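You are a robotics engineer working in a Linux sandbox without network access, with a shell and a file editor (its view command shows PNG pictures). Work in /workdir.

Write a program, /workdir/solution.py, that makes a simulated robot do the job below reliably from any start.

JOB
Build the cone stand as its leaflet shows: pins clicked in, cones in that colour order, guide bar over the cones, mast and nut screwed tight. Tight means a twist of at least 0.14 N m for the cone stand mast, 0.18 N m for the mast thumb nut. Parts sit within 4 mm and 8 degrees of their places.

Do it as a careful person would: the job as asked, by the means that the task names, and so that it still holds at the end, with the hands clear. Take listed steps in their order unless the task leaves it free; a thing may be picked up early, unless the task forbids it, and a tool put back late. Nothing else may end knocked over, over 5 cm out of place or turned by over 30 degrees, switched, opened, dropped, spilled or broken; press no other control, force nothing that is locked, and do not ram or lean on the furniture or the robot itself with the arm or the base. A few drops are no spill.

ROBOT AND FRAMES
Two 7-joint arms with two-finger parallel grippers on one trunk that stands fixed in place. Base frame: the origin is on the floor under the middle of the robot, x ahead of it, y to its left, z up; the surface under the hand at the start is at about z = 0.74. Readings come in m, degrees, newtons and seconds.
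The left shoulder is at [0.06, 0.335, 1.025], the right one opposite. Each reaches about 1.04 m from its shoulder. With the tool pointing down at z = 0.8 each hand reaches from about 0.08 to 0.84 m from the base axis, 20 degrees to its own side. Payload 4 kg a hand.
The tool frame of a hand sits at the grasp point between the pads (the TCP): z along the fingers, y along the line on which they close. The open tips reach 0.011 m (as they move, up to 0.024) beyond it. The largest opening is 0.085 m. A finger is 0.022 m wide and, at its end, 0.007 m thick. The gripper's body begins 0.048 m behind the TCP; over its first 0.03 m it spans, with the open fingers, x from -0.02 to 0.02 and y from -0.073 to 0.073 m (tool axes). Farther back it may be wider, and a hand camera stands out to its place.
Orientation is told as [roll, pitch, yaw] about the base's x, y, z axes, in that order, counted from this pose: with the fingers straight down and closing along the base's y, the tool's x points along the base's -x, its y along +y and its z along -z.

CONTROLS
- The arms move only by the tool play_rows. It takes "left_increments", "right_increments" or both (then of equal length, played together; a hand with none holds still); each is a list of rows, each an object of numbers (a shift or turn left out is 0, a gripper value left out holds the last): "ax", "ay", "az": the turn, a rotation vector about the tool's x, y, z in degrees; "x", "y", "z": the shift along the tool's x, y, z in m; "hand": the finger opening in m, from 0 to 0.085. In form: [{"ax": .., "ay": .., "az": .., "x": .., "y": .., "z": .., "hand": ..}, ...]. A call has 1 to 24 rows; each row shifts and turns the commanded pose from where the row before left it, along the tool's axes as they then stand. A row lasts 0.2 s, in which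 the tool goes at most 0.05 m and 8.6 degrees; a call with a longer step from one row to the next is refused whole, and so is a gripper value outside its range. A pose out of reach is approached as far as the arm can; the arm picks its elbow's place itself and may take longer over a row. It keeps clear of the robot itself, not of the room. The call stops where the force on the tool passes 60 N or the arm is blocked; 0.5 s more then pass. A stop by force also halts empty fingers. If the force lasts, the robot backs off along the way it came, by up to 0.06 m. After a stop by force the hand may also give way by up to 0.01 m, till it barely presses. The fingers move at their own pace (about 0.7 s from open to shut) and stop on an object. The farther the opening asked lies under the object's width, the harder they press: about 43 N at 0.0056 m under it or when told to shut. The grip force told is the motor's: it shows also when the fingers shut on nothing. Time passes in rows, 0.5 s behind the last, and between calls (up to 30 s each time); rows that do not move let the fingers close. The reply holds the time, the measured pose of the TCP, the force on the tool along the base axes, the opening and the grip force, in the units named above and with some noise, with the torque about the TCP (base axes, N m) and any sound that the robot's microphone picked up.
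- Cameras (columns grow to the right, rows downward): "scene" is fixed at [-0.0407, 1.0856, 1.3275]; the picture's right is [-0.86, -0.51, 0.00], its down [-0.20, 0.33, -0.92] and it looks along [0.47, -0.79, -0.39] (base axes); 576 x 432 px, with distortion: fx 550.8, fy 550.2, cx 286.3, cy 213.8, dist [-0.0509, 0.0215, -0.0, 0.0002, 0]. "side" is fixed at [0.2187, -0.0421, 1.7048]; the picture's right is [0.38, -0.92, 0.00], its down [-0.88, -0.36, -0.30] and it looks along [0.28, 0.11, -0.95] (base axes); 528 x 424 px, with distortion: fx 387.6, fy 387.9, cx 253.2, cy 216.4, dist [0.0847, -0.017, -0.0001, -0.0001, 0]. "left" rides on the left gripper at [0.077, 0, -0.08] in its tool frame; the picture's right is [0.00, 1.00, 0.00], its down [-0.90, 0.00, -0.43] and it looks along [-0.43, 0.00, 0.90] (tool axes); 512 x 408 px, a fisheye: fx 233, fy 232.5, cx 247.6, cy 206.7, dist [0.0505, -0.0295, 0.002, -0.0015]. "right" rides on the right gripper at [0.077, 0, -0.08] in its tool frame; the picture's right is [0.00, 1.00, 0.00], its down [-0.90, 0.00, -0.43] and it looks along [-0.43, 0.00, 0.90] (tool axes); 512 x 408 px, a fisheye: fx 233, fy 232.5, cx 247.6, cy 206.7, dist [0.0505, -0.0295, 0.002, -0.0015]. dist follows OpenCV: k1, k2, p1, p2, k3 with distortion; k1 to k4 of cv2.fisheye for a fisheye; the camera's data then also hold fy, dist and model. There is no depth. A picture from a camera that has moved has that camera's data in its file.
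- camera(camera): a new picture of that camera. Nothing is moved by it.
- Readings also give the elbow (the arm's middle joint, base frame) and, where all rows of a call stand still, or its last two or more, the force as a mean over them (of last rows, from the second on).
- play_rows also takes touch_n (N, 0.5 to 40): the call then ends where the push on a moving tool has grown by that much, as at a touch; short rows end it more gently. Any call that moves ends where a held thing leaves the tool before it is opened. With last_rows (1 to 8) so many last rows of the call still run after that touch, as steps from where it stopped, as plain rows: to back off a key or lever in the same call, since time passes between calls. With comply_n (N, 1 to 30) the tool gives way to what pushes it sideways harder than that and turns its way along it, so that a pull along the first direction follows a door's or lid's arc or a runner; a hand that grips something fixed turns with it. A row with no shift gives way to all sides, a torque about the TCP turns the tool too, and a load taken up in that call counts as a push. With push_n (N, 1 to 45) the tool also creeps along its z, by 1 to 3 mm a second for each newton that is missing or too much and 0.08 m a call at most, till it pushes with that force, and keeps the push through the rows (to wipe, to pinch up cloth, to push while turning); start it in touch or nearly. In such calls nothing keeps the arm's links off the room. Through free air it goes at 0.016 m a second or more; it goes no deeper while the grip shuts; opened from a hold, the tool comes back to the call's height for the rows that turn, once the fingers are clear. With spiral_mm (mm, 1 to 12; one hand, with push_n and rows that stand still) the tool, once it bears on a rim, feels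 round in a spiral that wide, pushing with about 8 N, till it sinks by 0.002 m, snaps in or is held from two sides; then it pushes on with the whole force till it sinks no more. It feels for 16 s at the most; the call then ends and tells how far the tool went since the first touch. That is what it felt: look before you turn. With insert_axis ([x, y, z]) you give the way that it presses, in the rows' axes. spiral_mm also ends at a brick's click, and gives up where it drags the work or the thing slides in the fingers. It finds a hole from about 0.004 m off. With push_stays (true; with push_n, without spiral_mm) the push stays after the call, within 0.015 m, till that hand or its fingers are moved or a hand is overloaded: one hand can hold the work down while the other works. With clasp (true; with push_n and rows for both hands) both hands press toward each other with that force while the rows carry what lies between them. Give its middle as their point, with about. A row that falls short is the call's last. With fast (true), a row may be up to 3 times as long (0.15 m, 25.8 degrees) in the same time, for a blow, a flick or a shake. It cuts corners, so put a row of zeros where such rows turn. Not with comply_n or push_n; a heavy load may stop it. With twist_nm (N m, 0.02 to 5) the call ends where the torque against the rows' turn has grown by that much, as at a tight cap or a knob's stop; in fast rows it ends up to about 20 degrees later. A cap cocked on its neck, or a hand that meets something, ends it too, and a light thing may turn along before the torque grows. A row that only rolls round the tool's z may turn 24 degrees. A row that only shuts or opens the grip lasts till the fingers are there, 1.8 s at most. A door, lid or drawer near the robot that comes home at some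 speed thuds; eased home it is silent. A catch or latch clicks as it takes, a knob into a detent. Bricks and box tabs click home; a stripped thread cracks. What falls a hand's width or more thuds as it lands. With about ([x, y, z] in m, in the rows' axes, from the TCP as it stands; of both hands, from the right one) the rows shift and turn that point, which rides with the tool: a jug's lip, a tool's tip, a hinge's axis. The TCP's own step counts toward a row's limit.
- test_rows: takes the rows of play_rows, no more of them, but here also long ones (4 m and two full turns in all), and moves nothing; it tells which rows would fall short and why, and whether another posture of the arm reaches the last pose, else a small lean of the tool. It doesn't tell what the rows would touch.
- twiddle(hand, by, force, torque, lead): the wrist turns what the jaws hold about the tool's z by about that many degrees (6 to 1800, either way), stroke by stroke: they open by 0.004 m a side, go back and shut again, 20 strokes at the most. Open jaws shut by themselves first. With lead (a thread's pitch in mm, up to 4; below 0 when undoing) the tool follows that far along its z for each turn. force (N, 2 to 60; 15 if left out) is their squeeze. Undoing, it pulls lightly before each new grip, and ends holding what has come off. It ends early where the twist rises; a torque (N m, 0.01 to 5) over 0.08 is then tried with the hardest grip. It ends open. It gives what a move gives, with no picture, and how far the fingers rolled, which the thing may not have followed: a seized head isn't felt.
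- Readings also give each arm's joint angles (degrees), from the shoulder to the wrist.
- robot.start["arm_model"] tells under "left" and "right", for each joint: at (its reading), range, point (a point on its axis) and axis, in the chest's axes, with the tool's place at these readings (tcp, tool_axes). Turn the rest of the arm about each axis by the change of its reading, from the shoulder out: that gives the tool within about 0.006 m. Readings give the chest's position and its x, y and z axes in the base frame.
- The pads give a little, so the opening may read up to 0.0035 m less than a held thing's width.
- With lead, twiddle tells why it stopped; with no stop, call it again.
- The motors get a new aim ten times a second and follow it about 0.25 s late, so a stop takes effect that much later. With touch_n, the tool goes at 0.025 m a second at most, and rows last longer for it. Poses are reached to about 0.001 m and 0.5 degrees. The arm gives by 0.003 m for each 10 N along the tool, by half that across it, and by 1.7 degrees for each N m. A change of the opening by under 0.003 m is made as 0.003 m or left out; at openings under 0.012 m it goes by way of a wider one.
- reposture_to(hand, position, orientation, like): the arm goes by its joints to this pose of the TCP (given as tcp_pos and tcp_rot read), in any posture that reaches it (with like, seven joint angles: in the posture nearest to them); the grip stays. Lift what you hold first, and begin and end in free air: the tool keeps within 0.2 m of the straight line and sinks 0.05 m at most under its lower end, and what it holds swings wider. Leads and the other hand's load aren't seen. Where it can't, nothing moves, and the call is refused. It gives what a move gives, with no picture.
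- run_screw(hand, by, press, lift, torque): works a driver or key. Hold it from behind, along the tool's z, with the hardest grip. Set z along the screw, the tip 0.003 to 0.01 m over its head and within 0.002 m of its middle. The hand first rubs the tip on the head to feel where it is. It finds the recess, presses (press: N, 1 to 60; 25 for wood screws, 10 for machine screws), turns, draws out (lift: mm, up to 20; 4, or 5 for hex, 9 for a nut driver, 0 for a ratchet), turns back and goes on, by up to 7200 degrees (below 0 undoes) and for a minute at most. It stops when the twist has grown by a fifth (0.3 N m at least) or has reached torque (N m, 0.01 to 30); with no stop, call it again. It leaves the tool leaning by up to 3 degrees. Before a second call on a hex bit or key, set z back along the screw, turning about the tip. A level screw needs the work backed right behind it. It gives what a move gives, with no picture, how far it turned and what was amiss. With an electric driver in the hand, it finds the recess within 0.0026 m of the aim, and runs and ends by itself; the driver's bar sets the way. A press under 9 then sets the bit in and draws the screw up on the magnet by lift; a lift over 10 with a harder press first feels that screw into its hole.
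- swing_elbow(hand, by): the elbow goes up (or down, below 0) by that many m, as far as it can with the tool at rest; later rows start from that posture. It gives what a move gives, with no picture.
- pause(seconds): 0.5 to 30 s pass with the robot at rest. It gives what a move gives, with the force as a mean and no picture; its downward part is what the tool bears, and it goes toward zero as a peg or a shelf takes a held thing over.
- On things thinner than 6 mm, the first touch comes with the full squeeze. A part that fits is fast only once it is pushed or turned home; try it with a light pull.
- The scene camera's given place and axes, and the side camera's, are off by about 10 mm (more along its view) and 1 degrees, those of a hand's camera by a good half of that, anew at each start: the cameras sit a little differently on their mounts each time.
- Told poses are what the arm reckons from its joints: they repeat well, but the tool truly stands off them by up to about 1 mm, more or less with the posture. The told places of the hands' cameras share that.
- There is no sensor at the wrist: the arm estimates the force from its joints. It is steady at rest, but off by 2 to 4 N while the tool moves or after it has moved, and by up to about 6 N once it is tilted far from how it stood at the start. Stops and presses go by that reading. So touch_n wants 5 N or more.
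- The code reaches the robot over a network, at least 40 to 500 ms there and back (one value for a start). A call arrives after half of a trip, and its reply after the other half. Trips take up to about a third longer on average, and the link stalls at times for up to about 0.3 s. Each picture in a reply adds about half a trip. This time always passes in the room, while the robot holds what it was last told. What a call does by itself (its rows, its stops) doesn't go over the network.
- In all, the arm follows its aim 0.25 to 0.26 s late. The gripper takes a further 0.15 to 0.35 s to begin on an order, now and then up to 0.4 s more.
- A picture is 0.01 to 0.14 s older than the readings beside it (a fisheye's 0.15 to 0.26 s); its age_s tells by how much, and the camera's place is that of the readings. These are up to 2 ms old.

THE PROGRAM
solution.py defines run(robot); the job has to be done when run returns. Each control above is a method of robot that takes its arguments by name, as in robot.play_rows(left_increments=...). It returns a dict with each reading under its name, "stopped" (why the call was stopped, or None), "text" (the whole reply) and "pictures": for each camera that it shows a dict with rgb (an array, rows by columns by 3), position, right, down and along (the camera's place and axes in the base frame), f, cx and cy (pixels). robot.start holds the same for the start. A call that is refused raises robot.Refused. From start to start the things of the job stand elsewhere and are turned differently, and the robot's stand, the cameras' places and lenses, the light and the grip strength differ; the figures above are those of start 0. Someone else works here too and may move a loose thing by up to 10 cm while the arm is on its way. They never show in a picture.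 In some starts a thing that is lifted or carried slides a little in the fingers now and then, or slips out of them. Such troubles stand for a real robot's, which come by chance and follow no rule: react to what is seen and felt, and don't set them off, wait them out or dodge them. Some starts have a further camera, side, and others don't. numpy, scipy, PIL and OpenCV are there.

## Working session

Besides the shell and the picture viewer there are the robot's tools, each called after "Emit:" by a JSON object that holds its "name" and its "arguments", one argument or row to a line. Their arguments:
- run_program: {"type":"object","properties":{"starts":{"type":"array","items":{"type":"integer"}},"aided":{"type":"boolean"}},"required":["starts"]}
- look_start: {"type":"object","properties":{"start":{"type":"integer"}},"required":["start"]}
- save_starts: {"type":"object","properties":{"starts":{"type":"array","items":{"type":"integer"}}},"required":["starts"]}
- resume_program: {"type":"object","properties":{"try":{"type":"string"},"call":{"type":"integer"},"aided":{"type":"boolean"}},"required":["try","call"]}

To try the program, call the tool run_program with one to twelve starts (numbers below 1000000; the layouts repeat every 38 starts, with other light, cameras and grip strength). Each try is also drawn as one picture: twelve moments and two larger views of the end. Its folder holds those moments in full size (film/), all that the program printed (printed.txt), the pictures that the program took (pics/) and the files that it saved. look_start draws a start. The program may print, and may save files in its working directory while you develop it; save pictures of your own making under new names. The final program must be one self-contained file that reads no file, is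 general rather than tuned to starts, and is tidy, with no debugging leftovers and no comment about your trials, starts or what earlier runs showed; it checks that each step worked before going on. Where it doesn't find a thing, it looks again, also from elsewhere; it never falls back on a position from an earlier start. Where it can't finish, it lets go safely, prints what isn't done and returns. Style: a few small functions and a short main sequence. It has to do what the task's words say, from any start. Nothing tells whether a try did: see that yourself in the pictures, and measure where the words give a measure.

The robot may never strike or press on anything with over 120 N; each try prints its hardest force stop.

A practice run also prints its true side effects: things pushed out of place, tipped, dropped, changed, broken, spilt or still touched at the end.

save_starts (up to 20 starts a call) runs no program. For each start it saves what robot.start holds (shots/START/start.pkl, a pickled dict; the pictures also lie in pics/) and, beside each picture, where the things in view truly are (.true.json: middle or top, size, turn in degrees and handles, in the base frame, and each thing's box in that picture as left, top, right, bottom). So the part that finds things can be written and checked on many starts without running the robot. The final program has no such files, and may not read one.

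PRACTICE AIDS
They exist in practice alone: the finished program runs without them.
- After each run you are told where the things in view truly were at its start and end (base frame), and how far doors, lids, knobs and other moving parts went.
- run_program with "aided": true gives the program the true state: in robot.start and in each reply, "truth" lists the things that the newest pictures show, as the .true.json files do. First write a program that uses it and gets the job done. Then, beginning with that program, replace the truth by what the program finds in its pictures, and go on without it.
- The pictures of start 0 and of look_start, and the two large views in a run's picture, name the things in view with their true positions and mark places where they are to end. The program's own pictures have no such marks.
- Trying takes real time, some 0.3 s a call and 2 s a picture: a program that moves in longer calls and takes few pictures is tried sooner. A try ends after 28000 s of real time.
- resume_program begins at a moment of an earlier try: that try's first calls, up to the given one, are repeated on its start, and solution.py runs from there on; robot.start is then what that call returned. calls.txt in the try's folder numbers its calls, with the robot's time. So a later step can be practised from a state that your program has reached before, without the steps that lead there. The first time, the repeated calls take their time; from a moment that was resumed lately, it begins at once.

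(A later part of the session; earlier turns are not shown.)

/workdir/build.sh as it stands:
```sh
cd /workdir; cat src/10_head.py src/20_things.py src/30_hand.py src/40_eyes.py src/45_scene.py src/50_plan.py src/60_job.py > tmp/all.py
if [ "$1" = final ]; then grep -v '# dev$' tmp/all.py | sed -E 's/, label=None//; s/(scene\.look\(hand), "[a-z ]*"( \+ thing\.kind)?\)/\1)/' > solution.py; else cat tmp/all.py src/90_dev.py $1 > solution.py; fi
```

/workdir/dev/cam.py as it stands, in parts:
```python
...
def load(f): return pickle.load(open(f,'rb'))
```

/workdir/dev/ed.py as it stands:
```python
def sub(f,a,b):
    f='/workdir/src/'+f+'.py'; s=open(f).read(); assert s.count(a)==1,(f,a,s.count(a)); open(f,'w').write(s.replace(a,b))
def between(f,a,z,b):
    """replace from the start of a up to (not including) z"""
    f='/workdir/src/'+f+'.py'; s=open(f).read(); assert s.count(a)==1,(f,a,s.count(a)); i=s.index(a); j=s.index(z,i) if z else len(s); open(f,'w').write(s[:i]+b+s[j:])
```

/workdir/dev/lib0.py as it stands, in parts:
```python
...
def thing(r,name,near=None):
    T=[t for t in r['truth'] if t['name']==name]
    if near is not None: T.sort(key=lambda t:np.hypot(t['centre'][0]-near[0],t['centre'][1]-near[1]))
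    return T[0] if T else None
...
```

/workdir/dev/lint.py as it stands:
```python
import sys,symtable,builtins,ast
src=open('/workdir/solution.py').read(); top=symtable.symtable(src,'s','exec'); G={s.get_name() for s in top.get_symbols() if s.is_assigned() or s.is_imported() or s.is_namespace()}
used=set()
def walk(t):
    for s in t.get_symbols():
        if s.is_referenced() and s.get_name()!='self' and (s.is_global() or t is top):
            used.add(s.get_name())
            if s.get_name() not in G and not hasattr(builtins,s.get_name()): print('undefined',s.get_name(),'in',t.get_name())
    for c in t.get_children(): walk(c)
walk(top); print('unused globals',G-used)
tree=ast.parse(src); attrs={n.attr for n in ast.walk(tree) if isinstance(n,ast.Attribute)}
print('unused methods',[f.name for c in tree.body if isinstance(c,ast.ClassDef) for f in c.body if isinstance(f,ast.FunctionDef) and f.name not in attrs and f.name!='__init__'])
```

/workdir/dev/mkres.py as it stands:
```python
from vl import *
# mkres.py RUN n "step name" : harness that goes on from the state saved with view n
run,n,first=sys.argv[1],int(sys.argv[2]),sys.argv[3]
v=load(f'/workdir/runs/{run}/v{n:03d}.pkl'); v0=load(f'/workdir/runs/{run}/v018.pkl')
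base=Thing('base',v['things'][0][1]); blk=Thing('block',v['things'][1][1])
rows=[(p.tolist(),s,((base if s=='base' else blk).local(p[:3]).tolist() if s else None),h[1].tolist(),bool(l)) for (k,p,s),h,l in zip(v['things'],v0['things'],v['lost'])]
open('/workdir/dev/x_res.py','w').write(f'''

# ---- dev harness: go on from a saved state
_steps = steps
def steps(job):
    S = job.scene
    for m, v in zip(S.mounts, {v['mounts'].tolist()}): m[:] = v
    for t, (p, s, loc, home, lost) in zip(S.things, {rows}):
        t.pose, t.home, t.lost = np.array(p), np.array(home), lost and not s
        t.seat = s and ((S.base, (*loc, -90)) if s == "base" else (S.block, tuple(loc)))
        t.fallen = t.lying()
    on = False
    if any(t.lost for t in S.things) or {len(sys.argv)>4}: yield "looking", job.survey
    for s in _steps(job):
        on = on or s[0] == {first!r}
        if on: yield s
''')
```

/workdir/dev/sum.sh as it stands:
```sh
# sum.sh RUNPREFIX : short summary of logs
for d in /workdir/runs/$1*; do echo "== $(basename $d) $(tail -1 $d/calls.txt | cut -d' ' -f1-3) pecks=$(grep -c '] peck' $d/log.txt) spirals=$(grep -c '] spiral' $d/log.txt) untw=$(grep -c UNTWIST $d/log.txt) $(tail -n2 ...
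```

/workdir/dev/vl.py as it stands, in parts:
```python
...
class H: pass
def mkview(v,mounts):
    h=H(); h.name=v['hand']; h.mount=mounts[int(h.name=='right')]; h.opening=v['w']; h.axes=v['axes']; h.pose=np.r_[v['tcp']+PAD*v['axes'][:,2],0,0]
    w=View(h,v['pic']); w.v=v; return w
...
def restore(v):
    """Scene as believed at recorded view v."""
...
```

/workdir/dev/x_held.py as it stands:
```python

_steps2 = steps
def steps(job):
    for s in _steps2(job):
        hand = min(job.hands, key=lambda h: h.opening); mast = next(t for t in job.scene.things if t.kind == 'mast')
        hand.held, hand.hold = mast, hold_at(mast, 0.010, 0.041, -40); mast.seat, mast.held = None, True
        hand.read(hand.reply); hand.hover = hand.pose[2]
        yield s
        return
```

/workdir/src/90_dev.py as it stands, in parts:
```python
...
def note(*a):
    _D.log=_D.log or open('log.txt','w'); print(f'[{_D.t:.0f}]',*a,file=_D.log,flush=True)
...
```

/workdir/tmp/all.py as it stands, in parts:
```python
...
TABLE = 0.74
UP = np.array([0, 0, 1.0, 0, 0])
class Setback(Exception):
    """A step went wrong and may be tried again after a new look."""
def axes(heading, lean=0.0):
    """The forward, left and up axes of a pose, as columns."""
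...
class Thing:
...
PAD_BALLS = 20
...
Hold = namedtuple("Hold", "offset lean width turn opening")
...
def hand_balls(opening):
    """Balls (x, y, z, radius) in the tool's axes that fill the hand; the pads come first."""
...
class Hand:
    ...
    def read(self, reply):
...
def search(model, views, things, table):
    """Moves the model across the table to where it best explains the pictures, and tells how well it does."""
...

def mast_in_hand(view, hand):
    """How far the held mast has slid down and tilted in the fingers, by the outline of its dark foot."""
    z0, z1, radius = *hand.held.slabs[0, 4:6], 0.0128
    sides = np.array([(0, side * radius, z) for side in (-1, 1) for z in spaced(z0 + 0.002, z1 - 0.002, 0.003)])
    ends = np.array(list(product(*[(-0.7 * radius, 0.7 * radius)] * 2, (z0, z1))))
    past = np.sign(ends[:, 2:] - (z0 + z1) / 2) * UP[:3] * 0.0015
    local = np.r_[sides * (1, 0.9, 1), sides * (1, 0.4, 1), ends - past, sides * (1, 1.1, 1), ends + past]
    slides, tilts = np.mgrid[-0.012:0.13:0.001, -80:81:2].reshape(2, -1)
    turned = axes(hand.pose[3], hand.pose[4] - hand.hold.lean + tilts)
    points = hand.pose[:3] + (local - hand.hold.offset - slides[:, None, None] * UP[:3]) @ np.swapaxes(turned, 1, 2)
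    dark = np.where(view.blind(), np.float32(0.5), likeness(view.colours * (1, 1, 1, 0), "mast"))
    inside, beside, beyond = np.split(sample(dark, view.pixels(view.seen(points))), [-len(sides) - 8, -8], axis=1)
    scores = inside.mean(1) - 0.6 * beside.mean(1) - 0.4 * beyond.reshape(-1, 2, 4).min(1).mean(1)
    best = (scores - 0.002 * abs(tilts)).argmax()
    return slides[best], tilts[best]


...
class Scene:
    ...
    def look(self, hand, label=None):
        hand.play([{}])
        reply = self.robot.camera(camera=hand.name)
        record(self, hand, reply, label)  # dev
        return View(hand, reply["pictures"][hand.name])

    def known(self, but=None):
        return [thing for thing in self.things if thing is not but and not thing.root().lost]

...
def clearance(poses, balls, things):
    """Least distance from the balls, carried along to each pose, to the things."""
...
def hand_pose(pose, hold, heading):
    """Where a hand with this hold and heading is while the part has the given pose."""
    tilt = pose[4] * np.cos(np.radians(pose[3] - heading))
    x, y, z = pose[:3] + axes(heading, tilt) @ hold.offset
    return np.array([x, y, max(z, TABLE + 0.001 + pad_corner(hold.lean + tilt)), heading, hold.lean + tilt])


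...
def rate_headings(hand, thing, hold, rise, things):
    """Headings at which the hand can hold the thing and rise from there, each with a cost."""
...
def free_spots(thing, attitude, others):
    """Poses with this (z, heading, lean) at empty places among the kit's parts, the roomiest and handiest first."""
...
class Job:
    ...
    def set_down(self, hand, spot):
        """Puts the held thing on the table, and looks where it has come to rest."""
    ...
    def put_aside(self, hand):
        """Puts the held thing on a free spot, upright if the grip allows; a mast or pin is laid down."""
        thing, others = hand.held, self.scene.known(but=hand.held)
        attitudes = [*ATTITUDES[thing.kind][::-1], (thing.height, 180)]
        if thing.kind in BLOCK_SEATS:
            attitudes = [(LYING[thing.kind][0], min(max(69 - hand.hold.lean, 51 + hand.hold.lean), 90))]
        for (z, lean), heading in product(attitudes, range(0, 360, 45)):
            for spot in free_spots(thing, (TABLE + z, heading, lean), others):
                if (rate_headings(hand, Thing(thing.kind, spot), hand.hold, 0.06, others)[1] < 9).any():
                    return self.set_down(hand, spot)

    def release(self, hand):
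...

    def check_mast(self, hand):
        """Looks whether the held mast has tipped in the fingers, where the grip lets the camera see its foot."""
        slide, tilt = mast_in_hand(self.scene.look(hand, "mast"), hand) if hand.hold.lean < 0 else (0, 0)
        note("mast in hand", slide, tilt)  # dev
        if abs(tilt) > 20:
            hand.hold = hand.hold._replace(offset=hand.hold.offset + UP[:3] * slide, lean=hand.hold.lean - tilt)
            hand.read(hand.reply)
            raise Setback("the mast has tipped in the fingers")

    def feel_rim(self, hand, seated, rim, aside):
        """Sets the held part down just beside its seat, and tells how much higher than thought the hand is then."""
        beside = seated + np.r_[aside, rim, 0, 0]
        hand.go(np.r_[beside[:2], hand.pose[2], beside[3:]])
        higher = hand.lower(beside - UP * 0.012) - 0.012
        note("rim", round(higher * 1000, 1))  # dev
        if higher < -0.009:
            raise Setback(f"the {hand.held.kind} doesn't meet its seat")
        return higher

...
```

```bash
cd /workdir && grep -vE '  stroke|\] peck ([1-9]|[12][0-9]) |   stock|UNTWIST|   ->' runs/051_start144/log.txt | sed -E 's/ \[\[.*//; s/np.float64//g' | cut -c1-170 | grep -v '\] stock' | head -70; python - <<'EOF'
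import glob,re
for f in sorted(glob.glob('/workdir/runs/04[0-9]*/log.txt')+glob.glob('/workdir/runs/05*/log.txt')):
    L=open(f).read()
    m=re.search(r'strokes (\w+) (\d+) (\S+) (\S+)',L)
    if not m: continue
    L=L[m.end():]; L=L[:L.index('stroke base')] if 'stroke base' in L else L
    S=re.findall(r'  stroke (\d+) \S+ (\S+) (\S+) .*?\] (True|False)',L)
    if S and float(S[0][1])<0.02: print(f[14:26],m.group(2),S[-1][2],' '.join(a+('*' if b=='True' else '') for a,_,_,b in S if int(a)>1370 or b=='True')[:90])
EOF
```

```text
[160] v0 mast mast: off [ -4.4   0.3 -34.2] tilt 10 w 0.0096
[160] mast in hand 0.032 -14.0
[161] v1 confirm base mast: off [ -4.4   0.3 -34.2] tilt 10 w 0.0096
[161]    see base True 99 0.85 [ 0.641 -1.043 -0.    -0.2   -0.   ] [-0.8, -0.4, 0.3]
[161]    joints [  0.68    0.156   0.856  99.7   -39.6  ] [-11.9, 53.4, -18.0, 73.2, -31.5, 53.1, -79.1]
[161] rim 32.5
[161] peck 0 [ 0.181 -0.319 -0.241]
[161] peck 30 [-2.849  1.475 -1.241]
[161] peck 31 [ 1.691 -3.55  -1.614]
[161] peck 32 [ 1.484  5.216 -1.587]
[161] peck 33 [-2.589 -2.964 -1.614]
[161] peck 34 [ 4.101 -0.832 -1.727]
[161] peck 35 [-2.948  2.51  -1.987]
[161] spiral [ 6.694 -1.028 -2.226] None
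[161] SETBACK the mast doesn't find its hole
[400] v7 mast mast: off [ -6.   -0.2 -30.4] tilt 6 w 0.0096
[400] mast in hand 0.030000000000000002 -12.0
[401] v8 confirm base mast: off [ -6.1  -0.2 -31.3] tilt 6 w 0.0096
[401]    see base True 97 0.83 [ 0.795 -1.187 -0.    -0.113 -0.   ] [-0.5, -0.1, 0.3]
[401]    joints [  0.682   0.157   0.859  99.871 -40.2  ] [-7.6, 52.3, -8.7, 73.1, -40.6, 56.8, -73.8]
[401] rim 30.3
[401] peck 0 [ 0.143 -0.431  0.14 ]
[488] v9 seated mast: off [-14.8  -0.6 -27.8] tilt 10 w 0.0096
[492] v10 fitted mast base(0.646,0.144,0.74 y-73 t0) mast(0.692,0.036,0.753 y-2 t88)
[492] strokes left 0 120.0 -160.0 [-4.6, 41.7, -3.9, 59.2, -38.1, 76.0, -89.4]
[500] v11 confirm mast
[500]    see base True 116 0.95 [ 0.355 -0.145 -0.     0.228  0.   ] [-0.7, 0.6, 0.6]
[500] SETBACK the fingers missed the mast
[579]    candidate mast True 0.25 0.31 [  0.684   0.099   0.77  273.197  91.112] ('L', [-14.1, 176.3, -4.0], 'tilt', 88)
[579]    candidate mast True 0.1 0.24 [  0.545   0.493   0.761 274.049  96.211] ('L', [-155.1, 568.7, -23.7], 'tilt', 88)
[579]    candidate mast True 0.08 0.37 [ 0.68   0.15   0.769 95.835 88.27 ] ('L', [-0.1, 1.5, 0.6], 'tilt', 88)
[579]    candidate mast True 0.07 0.23 [  0.609   0.518   0.757 184.035  96.091] ('L', [29.5, 489.7, -26.7], 'tilt', 88)
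[579]    candidate mast True 0.7 0.24 [ 0.684  0.127  0.75  -0.998  0.559] ('L', [-9.3, 91.1, 91.4], 'tilt', 88)
[579]    candidate mast True 0.18 0.21 [ 0.685  0.121  0.736 -1.69   3.961] ('L', [-14.3, 85.2, 76.5], 'tilt', 88)
[579]    candidate mast True 0.1 0.19 [ 0.543  0.527  0.737  1.447 -1.589] ('L', [-145.8, 491.4, 78.2], 'tilt', 88)
[579]    candidate mast True 0.09 0.15 [ 0.697 -0.048  0.735 -1.164  0.53 ] ('L', [3.7, -84.4, 76.0], 'tilt', 88)
[670]    candidate mast True 0.24 0.3 [  0.684   0.1     0.77  272.462  91.636] ('L', [-12.7, 176.5, -5.2], 'tilt', 88)
[670]    candidate mast True 0.12 0.37 [ 0.68   0.15   0.769 95.922 88.719] ('L', [0.2, 1.4, -0.5], 'tilt', 88)
[670]    candidate mast True 0.1 0.24 [  0.545   0.508   0.748 274.433  88.984] ('L', [-155.5, 584.5, -22.4], 'tilt', 88)
[670]    candidate mast True 0.08 0.24 [  0.61    0.515   0.756 186.483  95.929] ('L', [29.2, 491.3, -28.2], 'tilt', 88)
[670]    candidate mast True 0.68 0.21 [ 0.683  0.126  0.75  -1.7    0.179] ('L', [-8.9, 90.1, 91.2], 'tilt', 88)
[670]    candidate mast True 0.16 0.2 [0.686 0.121 0.735 1.264 3.835] ('L', [-13.9, 84.4, 76.1], 'tilt', 88)
[670]    candidate mast True 0.1 0.2 [ 0.543  0.524  0.728 -0.473 -0.761] ('L', [-147.2, 488.2, 69.2], 'tilt', 88)
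[670]    candidate mast True 0.09 0.12 [ 0.703 -0.047  0.736 -0.448  1.474] ('L', [7.6, -82.7, 77.1], 'tilt', 88)
[670] SETBACK the mast is nowhere to be seen
[748]    candidate mast True 0.22 0.46 [ 0.681  0.149  0.767 95.513 87.439] ('L', [0.2, 1.1, 0.3], 'tilt', 88)
[748]    candidate mast True 0.12 0.22 [  0.253   0.403   0.789 335.894 112.998] ('L', [-534.2, 409.6, -27.0], 'tilt', 88)
[748]    candidate mast True 0.15 0.27 [  0.264   0.399   0.824 339.373 117.861] ('L', [-521.6, 398.6, -1.1], 'tilt', 88)
[748]    candidate mast True 0.13 0.23 [  0.281   0.389   0.82  335.136 117.346] ('L', [-502.4, 394.9, -3.8], 'tilt', 88)
[748]    candidate mast True 0.59 0.25 [ 0.684  0.125  0.747 -1.228  0.88 ] ('L', [-9.6, 89.3, 88.0], 'tilt', 88)
[748]    candidate mast True 0.12 0.26 [0.687 0.12  0.735 0.33  3.857] ('L', [-13.0, 83.6, 75.4], 'tilt', 88)
[748]    candidate mast True 0.1 0.19 [ 0.544  0.525  0.738  2.165 -5.394] ('L', [-137.6, 489.0, 78.0], 'tilt', 88)
[748]    candidate mast True 0.09 0.13 [ 0.696 -0.05   0.737 -0.467  0.998] ('L', [2.0, -86.1, 78.5], 'tilt', 88)
[820]    fallen mast [0.323 0.194] [ 0.681  0.151  0.769 96.039 88.868] ('L', [0.7, 2.2, -0.9], 'tilt', 88)
[820] plan mast 5.9 right 0.105 55 -83.96076263211657 [22.6, 61.3, -30.0, 34.6, 26.1, 88.0, 111.3]
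[835] v50 confirm mast
[835]    see mast True 150 0.4 [ 0.929 -1.593 -0.    -0.648 -0.   ] ('L', [0.3, 0.5, -0.9], 'tilt', 88)
[837] v51 confirm mast
[837]    see mast True 120 0.24 [ 0.265 -0.516 -0.    -0.291 -0.   ] ('L', [0.4, 1.6, -0.9], 'tilt', 88)
[842] v52 gripped mast: off [ 2.1 -0.4  0.9] tilt 88 w 0.0099
[846] v53 lifted mast: off [ 2.3 -0.4  1.3] tilt 89 w 0.0099
[846] mast in hand 0 0
[854] v54 confirm base mast: off [ 0.4 -0.5  2. ] tilt 1 w 0.0099
[854]    see base True 13 1.0 [-0.734  0.747 -0.    -0.042 -0.   ] [-1.9, 1.7, 0.4]
[854]    joints [ 0.67   0.157  0.906 -0.218 55.3  ] [72.6, 58.1, 37.6, 72.2, 32.9, 27.3, -85.9]
[854] rim -2.3
[854] peck 0 [-0.254 -0.471 -4.835]
[862] v55 seated mast: off [ 0.6 -1.   2.1] tilt 0 w 0.0099
[866] v56 fitted mast base(0.646,0.144,0.74 y-73 t0) mast(0.682,0.155,0.751 y13 t0)
[866] strokes left 0 120.0 -160.0 [-42.4, 16.1, -19.6, 78.0, 5.6, 86.9, 23.3]
040_start100 0 41.3 1400 1433* 1455* 1477*
040_start101 0 33.7 1400 1452* 1512 1532* 1539*
040_start102 0 42.7 1400 1446* 1463* 1483*
040_start103 25 42.6 85* 436* 523* 803* 1091* 1165* 1229* 1400 1457* 1465*
040_start105 0 37.2 1236* 1400 1443* 1502 1511* 1524*
040_start106 0 38.9 647* 1400 1414* 1439* 1441* 1444* 1447* 1449* 1453* 1455*
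040_start107 0 32.9 1400 1431* 1490 1550 1584* 1617*
040_start108 18 40.0 1400 1430* 1454* 1455*
040_start110 10 30.6 17* 643* 651* 752* 883* 1424 1435* 1440* 1448* 1461* 1474*
040_start97/ 0 37.9 1400 1460 1471* 1509*
040_start98/ 0 43.1 1400 1442* 1457* 1475*
040_start99/ 10 39.9 1400 1446* 1486* 1526*
042_start109 0 38.5 1400 1445* 1466* 1490*
042_start111 10 36.1 1400 1425* 1435* 1441* 1456* 1515 1532* 1549*
042_start112 18 35.6 1400 1425* 1485 1490* 1498*
042_start113 0 36.7 1401 1435* 1444* 1452* 1456*
042_start114 0 41.7 1400 1460 1469* 1481*
042_start115 0 39.7 187* 836* 1396 1448* 1458* 1465*
042_start116 18 30.0 1400 1452* 1511*
042_start117 0 37.8 1400 1441* 1458* 1468*
042_start118 0 35.6 1015* 1100* 1153* 1217* 1400 1429* 1433* 1493 1499* 1504*
042_start119 0 36.2 1153* 1165* 1400 1420* 1452* 1458*
042_start120 0 33.5 1401 1449* 1451* 1461*
042_start121 0 34.6 1401 1429* 1431* 1439* 1456* 1467*
043_start103 25 43.2 
043_start116 18 30.1 
043_start118 0 36.0 297*
043_start99/ 10 39.5 
044_start118 0 35.1 111* 1400 1460 1467* 1472*
049_start134 25 38.6 847* 1387 1447 1506 1566 1585* 1595*
049_start141 25 36.7 1208* 1388 1427* 1433* 1455* 1515 1567* 1574*
049_start144 0 37.5 59* 1268* 1400 1461 1465* 1467*
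050_start141 25 36.4 1380 1470 1474* 1564 1647* 1654*
051_start144 0 38.0 109* 1381 1439* 1475* 1564 1570* 1659 1666* 1675*
```

```bash
cd /workdir && cat > dev/e94.py <<'EOF'
from ed import *
sub('40_eyes','''def mast_in_hand(view, hand):
    """How far the held mast has slid down and tilted in the fingers, by the outline of its dark foot."""
''','''def mast_in_hand(view, hand, floor=None):
    """How far the held mast has slid down and tilted in the fingers, by the outline of its dark foot.

    This is much surer where its tip is known to stand on a floor of the given height.
    """
''')
sub('40_eyes','''    local = np.r_[sides * (1, 0.9, 1), sides * (1, 0.4, 1), ends - past, sides * (1, 1.1, 1), ends + past]
    slides, tilts = np.mgrid[-0.012:0.13:0.001, -80:81:2].reshape(2, -1)
    turned = axes(hand.pose[3], hand.pose[4] - hand.hold.lean + tilts)
''','''    local = np.r_[sides * (1, 0.9, 1), sides * (1, 0.4, 1), ends - past, sides * (1, 1.1, 1), ends + past]
    slides, tilts = np.mgrid[-0.012:0.13:0.001, -80:81:2].reshape(2, -1)
    turned = axes(hand.pose[3], hand.pose[4] - hand.hold.lean + tilts)
    tips = hand.pose[2] - (turned[:, 2] * (hand.hold.offset + slides[:, None] * UP[:3])).sum(1)
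''')
sub('40_eyes','''    best = (scores - 0.002 * abs(tilts)).argmax()
''','''    best = (scores - 0.002 * abs(tilts) - (200 * abs(tips - floor) if floor else 0)).argmax()
''')
EOF
./py e94.py; cat > dev/held6.py <<'EOF'
from first import *
def fake(v,hold):
    h=H(); h.pose=v['pose']; h.held=Thing('mast'); h.hold=Hold(*(list(hold)+[0.03])[:5]); return h
fs=[f for f,k,l,lean in load('/workdir/tmp/held.pkl') if k=='mast' and lean<0]+[f'/workdir/runs/{x}.pkl' for x in ('051_start144/v000','051_start144/v007','051_start144/v009','050_start141/v000')]
R=[]
for f in fs:
    v=load(f); w=mkview(v,v['mounts']); h=fake(v,v['hold'])
    t=[t for t in v['truth'] if t['name']=='cone stand mast'][0]
    tip=t['centre'][2]-0.113*np.cos(np.radians(t['tilt']))
    R.append((*mast_in_hand(w,h,tip),*mast_in_hand(w,h,tip+0.001),t['tilt']))
    if abs(R[-1][1])>2: print(f[14:],v['label'],np.round(R[-1],3))
R=np.array(R)[:-4]; print(R.mean(0),R.std(0),R.min(0),R.max(0))
EOF
./py held6.py | tail -40
```

```text
038_start93/v023.pkl seated [ 0.    -4.    -0.001  6.     0.   ]
038_start94/v021.pkl lifted [ 0.     4.    -0.001  4.     0.   ]
038_start94/v023.pkl seated [ 0.     6.    -0.001  4.     0.   ]
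040_start100/v022.pkl confirm base [0.001 8.    0.    8.    0.   ]
040_start101/v021.pkl lifted [ 0.     6.    -0.001  6.     0.   ]
040_start102/v021.pkl lifted [ 0.     4.    -0.001  6.     0.   ]
040_start102/v022.pkl confirm base [0.001 8.    0.    8.    0.   ]
040_start103/v023.pkl seated [ 0.    -6.    -0.001 -4.     0.   ]
040_start105/v022.pkl confirm base [0.001 8.    0.    8.    0.   ]
040_start106/v023.pkl seated [ 0.    -4.    -0.001  2.     0.   ]
040_start107/v021.pkl lifted [0.001 8.    0.    8.    0.   ]
040_start107/v022.pkl confirm base [0.001 8.    0.    8.    0.   ]
040_start107/v023.pkl seated [ 0.     4.    -0.001  4.     0.   ]
040_start108/v021.pkl lifted [ 0.     8.    -0.001  8.     0.   ]
040_start110/v023.pkl seated [ 0.    -6.    -0.001 -4.     0.   ]
040_start97/v021.pkl lifted [ 0.     6.    -0.001  6.     0.   ]
040_start97/v022.pkl confirm base [ 0.     4.    -0.001  4.     0.   ]
040_start97/v023.pkl seated [ 0.001 -8.     0.    -8.     0.   ]
040_start98/v021.pkl lifted [ 0.     8.    -0.001  8.     0.   ]
040_start98/v022.pkl confirm base [ 0.     6.    -0.001  8.     0.   ]
040_start99/v022.pkl confirm base [ 0.001 10.     0.    10.     0.   ]
042_start109/v021.pkl lifted [0.001 8.    0.    8.    1.   ]
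042_start113/v021.pkl lifted [ 0.     4.    -0.001  6.     1.   ]
042_start114/v021.pkl lifted [0.001 8.    0.    8.    0.   ]
042_start114/v022.pkl confirm base [0.001 4.    0.    6.    0.   ]
042_start114/v023.pkl seated [0.001 8.    0.    8.    0.   ]
042_start115/v021.pkl lifted [0.001 8.    0.    8.    0.   ]
042_start117/v023.pkl seated [ 0.     4.    -0.001  4.     0.   ]
042_start121/v021.pkl lifted [ 0.    -8.    -0.001  8.     0.   ]
042_start121/v022.pkl confirm base [ 0.     4.    -0.001  4.     0.   ]
042_start121/v023.pkl seated [ 0.     6.    -0.001  6.     0.   ]
043_start103/v021.pkl lifted [ 0.     6.    -0.001  6.     0.   ]
043_start103/v023.pkl seated [ 0.002 -8.     0.001 -8.     0.   ]
043_start118/v022.pkl confirm base [ 0.016 -4.     0.015 -2.     0.   ]
043_start99/v022.pkl confirm base [ 0.001 12.     0.    12.     0.   ]
043_start99/v023.pkl seated [ 0.001 10.     0.    10.     0.   ]
051_start144/v000.pkl mast [  0.038 -20.      0.035 -16.     10.   ]
051_start144/v007.pkl mast [  0.032 -12.      0.031 -12.      6.   ]
050_start141/v000.pkl mast [ 0.037 24.     0.036 24.    29.   ]
[ 0.001  1.952 -0.     3.648  0.072] [0.003 3.626 0.003 3.605 0.258] [-0.001 -8.    -0.002 -8.     0.   ] [ 0.016 12.     0.015 12.     1.   ]
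```

```bash
cd /workdir && cat > dev/e95.py <<'EOF'
from ed import *
sub('40_eyes','''def mast_in_hand(view, hand, floor=None):
    """How far the held mast has slid down and tilted in the fingers, by the outline of its dark foot.

    This is much surer where its tip is known to stand on a floor of the given height.
    """
''','''def mast_in_hand(view, hand):
    """How far the held mast has slid down and tilted in the fingers, by the outline of its dark foot."""
''')
sub('40_eyes','''    tips = hand.pose[2] - (turned[:, 2] * (hand.hold.offset + slides[:, None] * UP[:3])).sum(1)
''','')
sub('40_eyes',' - (200 * abs(tips - floor) if floor else 0)','')
between('60_job','    def check_mast(','    def feel_rim(','''    def check_mast(self, hand):
        """Lays the held mast down for a new grip if it has tipped in the fingers. Some grips hide its foot."""
        slide, tilt = mast_in_hand(self.scene.look(hand, "mast"), hand) if hand.hold.lean < 0 else (0, 0)
        note("mast in hand", slide, tilt)  # dev
        if abs(tilt) > (7 if slide > 0.008 else 20):
            hand.hold = hand.hold._replace(offset=hand.hold.offset + UP[:3] * slide, lean=hand.hold.lean - tilt)
            hand.read(hand.reply)
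            self.put_aside(hand)
            raise Setback("the mast had tipped in the fingers")

''')
EOF
./py e95.py; ./py mkres.py 049_start144 19 "the mast"; sh build.sh "dev/x_res.py dev/x_held.py"
```

```text
(no output)
```

Emit:
{"name": "resume_program", "arguments": {
  "try": "046_start144",
  "call": 82,
  "aided": true
}}

```text
start 144: the program ran to its end; ended at 329 s after 105 calls; force stops 0; side effects: cones mast is still touched; picture: runs/052_start144/film.png
truly, at the start (base frame, m): cone stand base middle [0.646, 0.144, 0.748], turned -73.0 degrees; cone holder middle [0.634, -0.283, 0.762], turned 14.0 degrees; hemming thread cone middle [0.754, -0.3, 0.789], turned -178.0 degrees; cone holder middle [0.436, -0.032, 0.762], turned 4.0 degrees; hemming thread cone middle [0.738, -0.213, 0.789], turned -6.0 degrees; cone holder middle [0.736, -0.132, 0.762], turned -83.0 degrees; hemming thread cone middle [0.642, -0.14, 0.789], turned 47.0 degrees; thread guide bar middle [0.415, 0.142, 0.746], turned 44.0 degrees; cone stand mast middle [0.736, -0.035, 0.869], turned -85.0 degrees; spool pin middle [0.592, -0.047, 0.796], turned -85.0 degrees; spool pin middle [0.637, -0.043, 0.796], turned -85.0 degrees; spool pin middle [0.681, -0.04, 0.796], turned -85.0 degrees; mast thumb nut middle [0.797, -0.195, 0.747], turned -96.0 degrees; pin block middle [0.666, -0.041, 0.753], turned -85.0 degrees; quilt block frame middle [0.645, 0.385, 0.749], turned -90.0 degrees
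truly, at the end (base frame, m): cone stand base middle [0.646, 0.144, 0.748], turned -73.0 degrees; cone holder middle [0.634, -0.283, 0.762], turned 14.0 degrees; hemming thread cone middle [0.754, -0.3, 0.789], turned -178.0 degrees; cone holder middle [0.436, -0.032, 0.762], turned 4.0 degrees; hemming thread cone middle [0.738, -0.213, 0.789], turned -6.0 degrees; cone holder middle [0.736, -0.132, 0.762], turned -83.0 degrees; hemming thread cone middle [0.642, -0.14, 0.789], turned 47.0 degrees; thread guide bar middle [0.415, 0.142, 0.746], turned 44.0 degrees; cone stand mast middle [0.413, 0.53, 1.105], turned 179.0 degrees; spool pin middle [0.592, -0.047, 0.796], turned -85.0 degrees; spool pin middle [0.637, -0.043, 0.796], turned -85.0 degrees; spool pin middle [0.681, -0.04, 0.796], turned -85.0 degrees; mast thumb nut middle [0.797, -0.195, 0.747], turned -96.0 degrees; square patch middle [0.545, 0.535, 0.753], turned -90.0 degrees; strip patch middle [0.575, 0.6, 0.753], turned -90.0 degrees; strip patch middle [0.59, 0.665, 0.753], turned -90.0 degrees
Trying again because the mast had tipped in the fingers.
Trying again because the left hand can't bring the mast to its place.
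Trying again because the left hand can't bring the mast to its place.
Trying again because the left hand can't bring the mast to its place.
Trying again because the left hand can't bring the mast to its place.
Trying again because the left hand can't bring the mast to its place.
Stopped because the left hand can't bring the mast to its place. Not done: the mast
```

```bash
cd /workdir && grep -E 'mast in hand|mast: off' runs/052_start144/log.txt | head -3; cat > dev/pa1.py <<'EOF'
from first import *
v=load('/workdir/runs/052_start144/v000.pkl'); S=restore(v)
class R: start={**{f'{n}_{k}':x for n in('left','right') for k,x in dict(tcp_rot=[0,0,0],tcp_pos=[.4,.2,1.08],contact_force=[0,0,0],grip_width=.01).items()},'left_joint angles':[0]*7,'right_joint angles':[0]*7}
hand=Hand(R,'left'); mast=[t for t in S.things if t.kind=='mast'][0]; others=S.known(but=mast)
for lean in (-20,-26,-30,-40,-50,-66,-110):
  for off in (0.057,0.089,0.13):
    hold=Hold(np.array([0,0,off]),lean,0.01,None,0.028)
    pose=hand_pose(np.array([.5,0,.9,0,0]),hold,0)
    own=clearance(pose[None],hand_balls(hold.opening)[PAD_BALLS:],[Thing('mast',(.5,0,.9,0,0))])[0]
    out=[]
    for ll in (min(max(69-lean,51+lean),90),80,70):
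        best=np.inf
        for heading in range(0,360,45):
            for spot in free_spots(mast,(TABLE+0.012,heading,ll),others)[:4]:
                c=rate_headings(hand,Thing('mast',spot),hold,0.06,others)[1]
                best=min(best,c.min() if len(c) else np.inf)
        out.append((ll,round(best,1)))
    print(lean,off,'own',round(own,4),out)
EOF
./py pa1.py
```

```text
[160] v0 mast mast: off [ -4.    0.3 -33.9] tilt 10 w 0.0096
[160] mast in hand 0.032 -14.0
-20 0.057 own -0.0131 [(89, inf), (80, inf), (70, inf)]
-20 0.089 own -0.0097 [(89, inf), (80, inf), (70, inf)]
-20 0.13 own 0.0001 [(89, inf), (80, (4.0)), (70, (2.2))]
-26 0.057 own -0.0127 [(90, inf), (80, inf), (70, inf)]
-26 0.089 own -0.009 [(90, inf), (80, inf), (70, inf)]
-26 0.13 own 0.0071 [(90, (3.7)), (80, (1.5)), (70, (0.6))]
-30 0.057 own -0.0062 [(90, (5.9)), (80, inf), (70, inf)]
-30 0.089 own -0.0012 [(90, (3.6)), (80, (4.4)), (70, (0.3))]
-30 0.13 own 0.012 [(90, (1.1)), (80, (0.6)), (70, (0.2))]
-40 0.057 own 0.0161 [(90, (0.5)), (80, (0.3)), (70, (0.0))]
-40 0.089 own 0.0167 [(90, (0.5)), (80, (0.3)), (70, (0.1))]
-40 0.13 own 0.0167 [(90, (0.7)), (80, (0.2)), (70, (0.0))]
-50 0.057 own 0.0196 [(90, (0.5)), (80, (0.1)), (70, (0.0))]
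-50 0.089 own 0.0196 [(90, (0.3)), (80, (0.1)), (70, (0.0))]
-50 0.13 own 0.0196 [(90, (0.3)), (80, (0.1)), (70, (0.0))]
-66 0.057 own 0.0242 [(90, (0.4)), (80, (0.0)), (70, (0.0))]
-66 0.089 own 0.0242 [(90, (0.0)), (80, (0.0)), (70, (0.0))]
-66 0.13 own 0.0242 [(90, (0.0)), (80, (0.0)), (70, (0.0))]
-110 0.057 own 0.0182 [(90, (0.0)), (80, (0.0)), (70, (0.0))]
-110 0.089 own 0.0252 [(90, (0.0)), (80, (0.0)), (70, (0.0))]
-110 0.13 own 0.0252 [(90, (0.0)), (80, (0.0)), (70, (0.0))]
```

```bash
cd /workdir && cat > dev/e96.py <<'EOF'
from ed import *
sub('60_job','''            hand.hold = hand.hold._replace(offset=hand.hold.offset + UP[:3] * slide, lean=hand.hold.lean - tilt)
''','''            lean = min(hand.hold.lean - tilt, -36)  # any steeper, and it would lean on the gripper's body
            hand.hold = hand.hold._replace(offset=hand.hold.offset + UP[:3] * slide, lean=lean)
''')
sub('60_job','''        for (z, lean), heading in product(attitudes, range(0, 360, 45)):
            for spot in free_spots(thing, (TABLE + z, heading, lean), others):
                if (rate_headings(hand, Thing(thing.kind, spot), hand.hold, 0.06, others)[1] < 9).any():
                    return self.set_down(hand, spot)
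''','''        for most, (z, lean), heading in product((9, np.inf), attitudes, range(0, 360, 45)):
            for spot in free_spots(thing, (TABLE + z, heading, lean), others):
                if (rate_headings(hand, Thing(thing.kind, spot), hand.hold, 0.06, others)[1] < most).any():
                    return self.set_down(hand, spot)
''')
EOF
./py e96.py; sh build.sh "dev/x_res.py dev/x_held.py"
```

```text
(no output)
```

Emit:
{"name": "resume_program", "arguments": {
  "try": "046_start144",
  "call": 82,
  "aided": true
}}

```text
start 144: the program ran to its end; ended at 630 s after 231 calls; force stops 0; side effects: none; picture: runs/053_start144/film.png
truly, at the start (base frame, m): cone stand base middle [0.646, 0.144, 0.748], turned -73.0 degrees; cone holder middle [0.634, -0.283, 0.762], turned 14.0 degrees; hemming thread cone middle [0.754, -0.3, 0.789], turned -178.0 degrees; cone holder middle [0.436, -0.032, 0.762], turned 4.0 degrees; hemming thread cone middle [0.738, -0.213, 0.789], turned -6.0 degrees; cone holder middle [0.736, -0.132, 0.762], turned -83.0 degrees; hemming thread cone middle [0.642, -0.14, 0.789], turned 47.0 degrees; thread guide bar middle [0.415, 0.142, 0.746], turned 44.0 degrees; cone stand mast middle [0.736, -0.035, 0.869], turned -85.0 degrees; spool pin middle [0.592, -0.047, 0.796], turned -85.0 degrees; spool pin middle [0.637, -0.043, 0.796], turned -85.0 degrees; spool pin middle [0.681, -0.04, 0.796], turned -85.0 degrees; mast thumb nut middle [0.797, -0.195, 0.747], turned -96.0 degrees; pin block middle [0.666, -0.041, 0.753], turned -85.0 degrees; quilt block frame middle [0.645, 0.385, 0.749], turned -90.0 degrees
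truly, at the end (base frame, m): cone stand base middle [0.646, 0.144, 0.748], turned -72.0 degrees; cone holder middle [0.634, -0.283, 0.762], turned 14.0 degrees; hemming thread cone middle [0.754, -0.3, 0.789], turned -178.0 degrees; cone holder middle [0.436, -0.032, 0.762], turned 4.0 degrees; hemming thread cone middle [0.738, -0.213, 0.789], turned -6.0 degrees; cone holder middle [0.736, -0.132, 0.762], turned -83.0 degrees; hemming thread cone middle [0.642, -0.14, 0.789], turned 47.0 degrees; thread guide bar middle [0.415, 0.142, 0.746], turned 44.0 degrees; cone stand mast middle [0.681, 0.156, 0.859], turned -126.0 degrees; spool pin middle [0.592, -0.047, 0.796], turned -85.0 degrees; spool pin middle [0.637, -0.043, 0.796], turned -85.0 degrees; spool pin middle [0.681, -0.04, 0.796], turned -85.0 degrees; mast thumb nut middle [0.797, -0.195, 0.747], turned -96.0 degrees; square patch middle [0.545, 0.535, 0.753], turned -90.0 degrees; strip patch middle [0.575, 0.6, 0.753], turned -90.0 degrees; strip patch middle [0.59, 0.665, 0.753], turned -90.0 degrees
Trying again because the mast had tipped in the fingers.
```

```bash
cd /workdir && sh build.sh final && ./py lint.py; awk 'length>121' solution.py; grep -nE 'note\(|record\(|# dev|truth|open\(|label' solution.py; grep -n 'scene.look(' solution.py; cp solution.py old/final_c.py; cp -r src old/src_ctx9c; wc -l solution.py
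```

```text
unused globals {'run'}
unused methods []
1065:                        views.append(self.scene.look(hand))
1090:                        views.append(self.scene.look(hand))
1100:        gone = self.scene.confirm(self.scene.look(hand), thing.root())
1205:        slide, tilt = mast_in_hand(self.scene.look(hand), hand) if hand.hold.lean < 0 else (0, 0)
1476 solution.py
```

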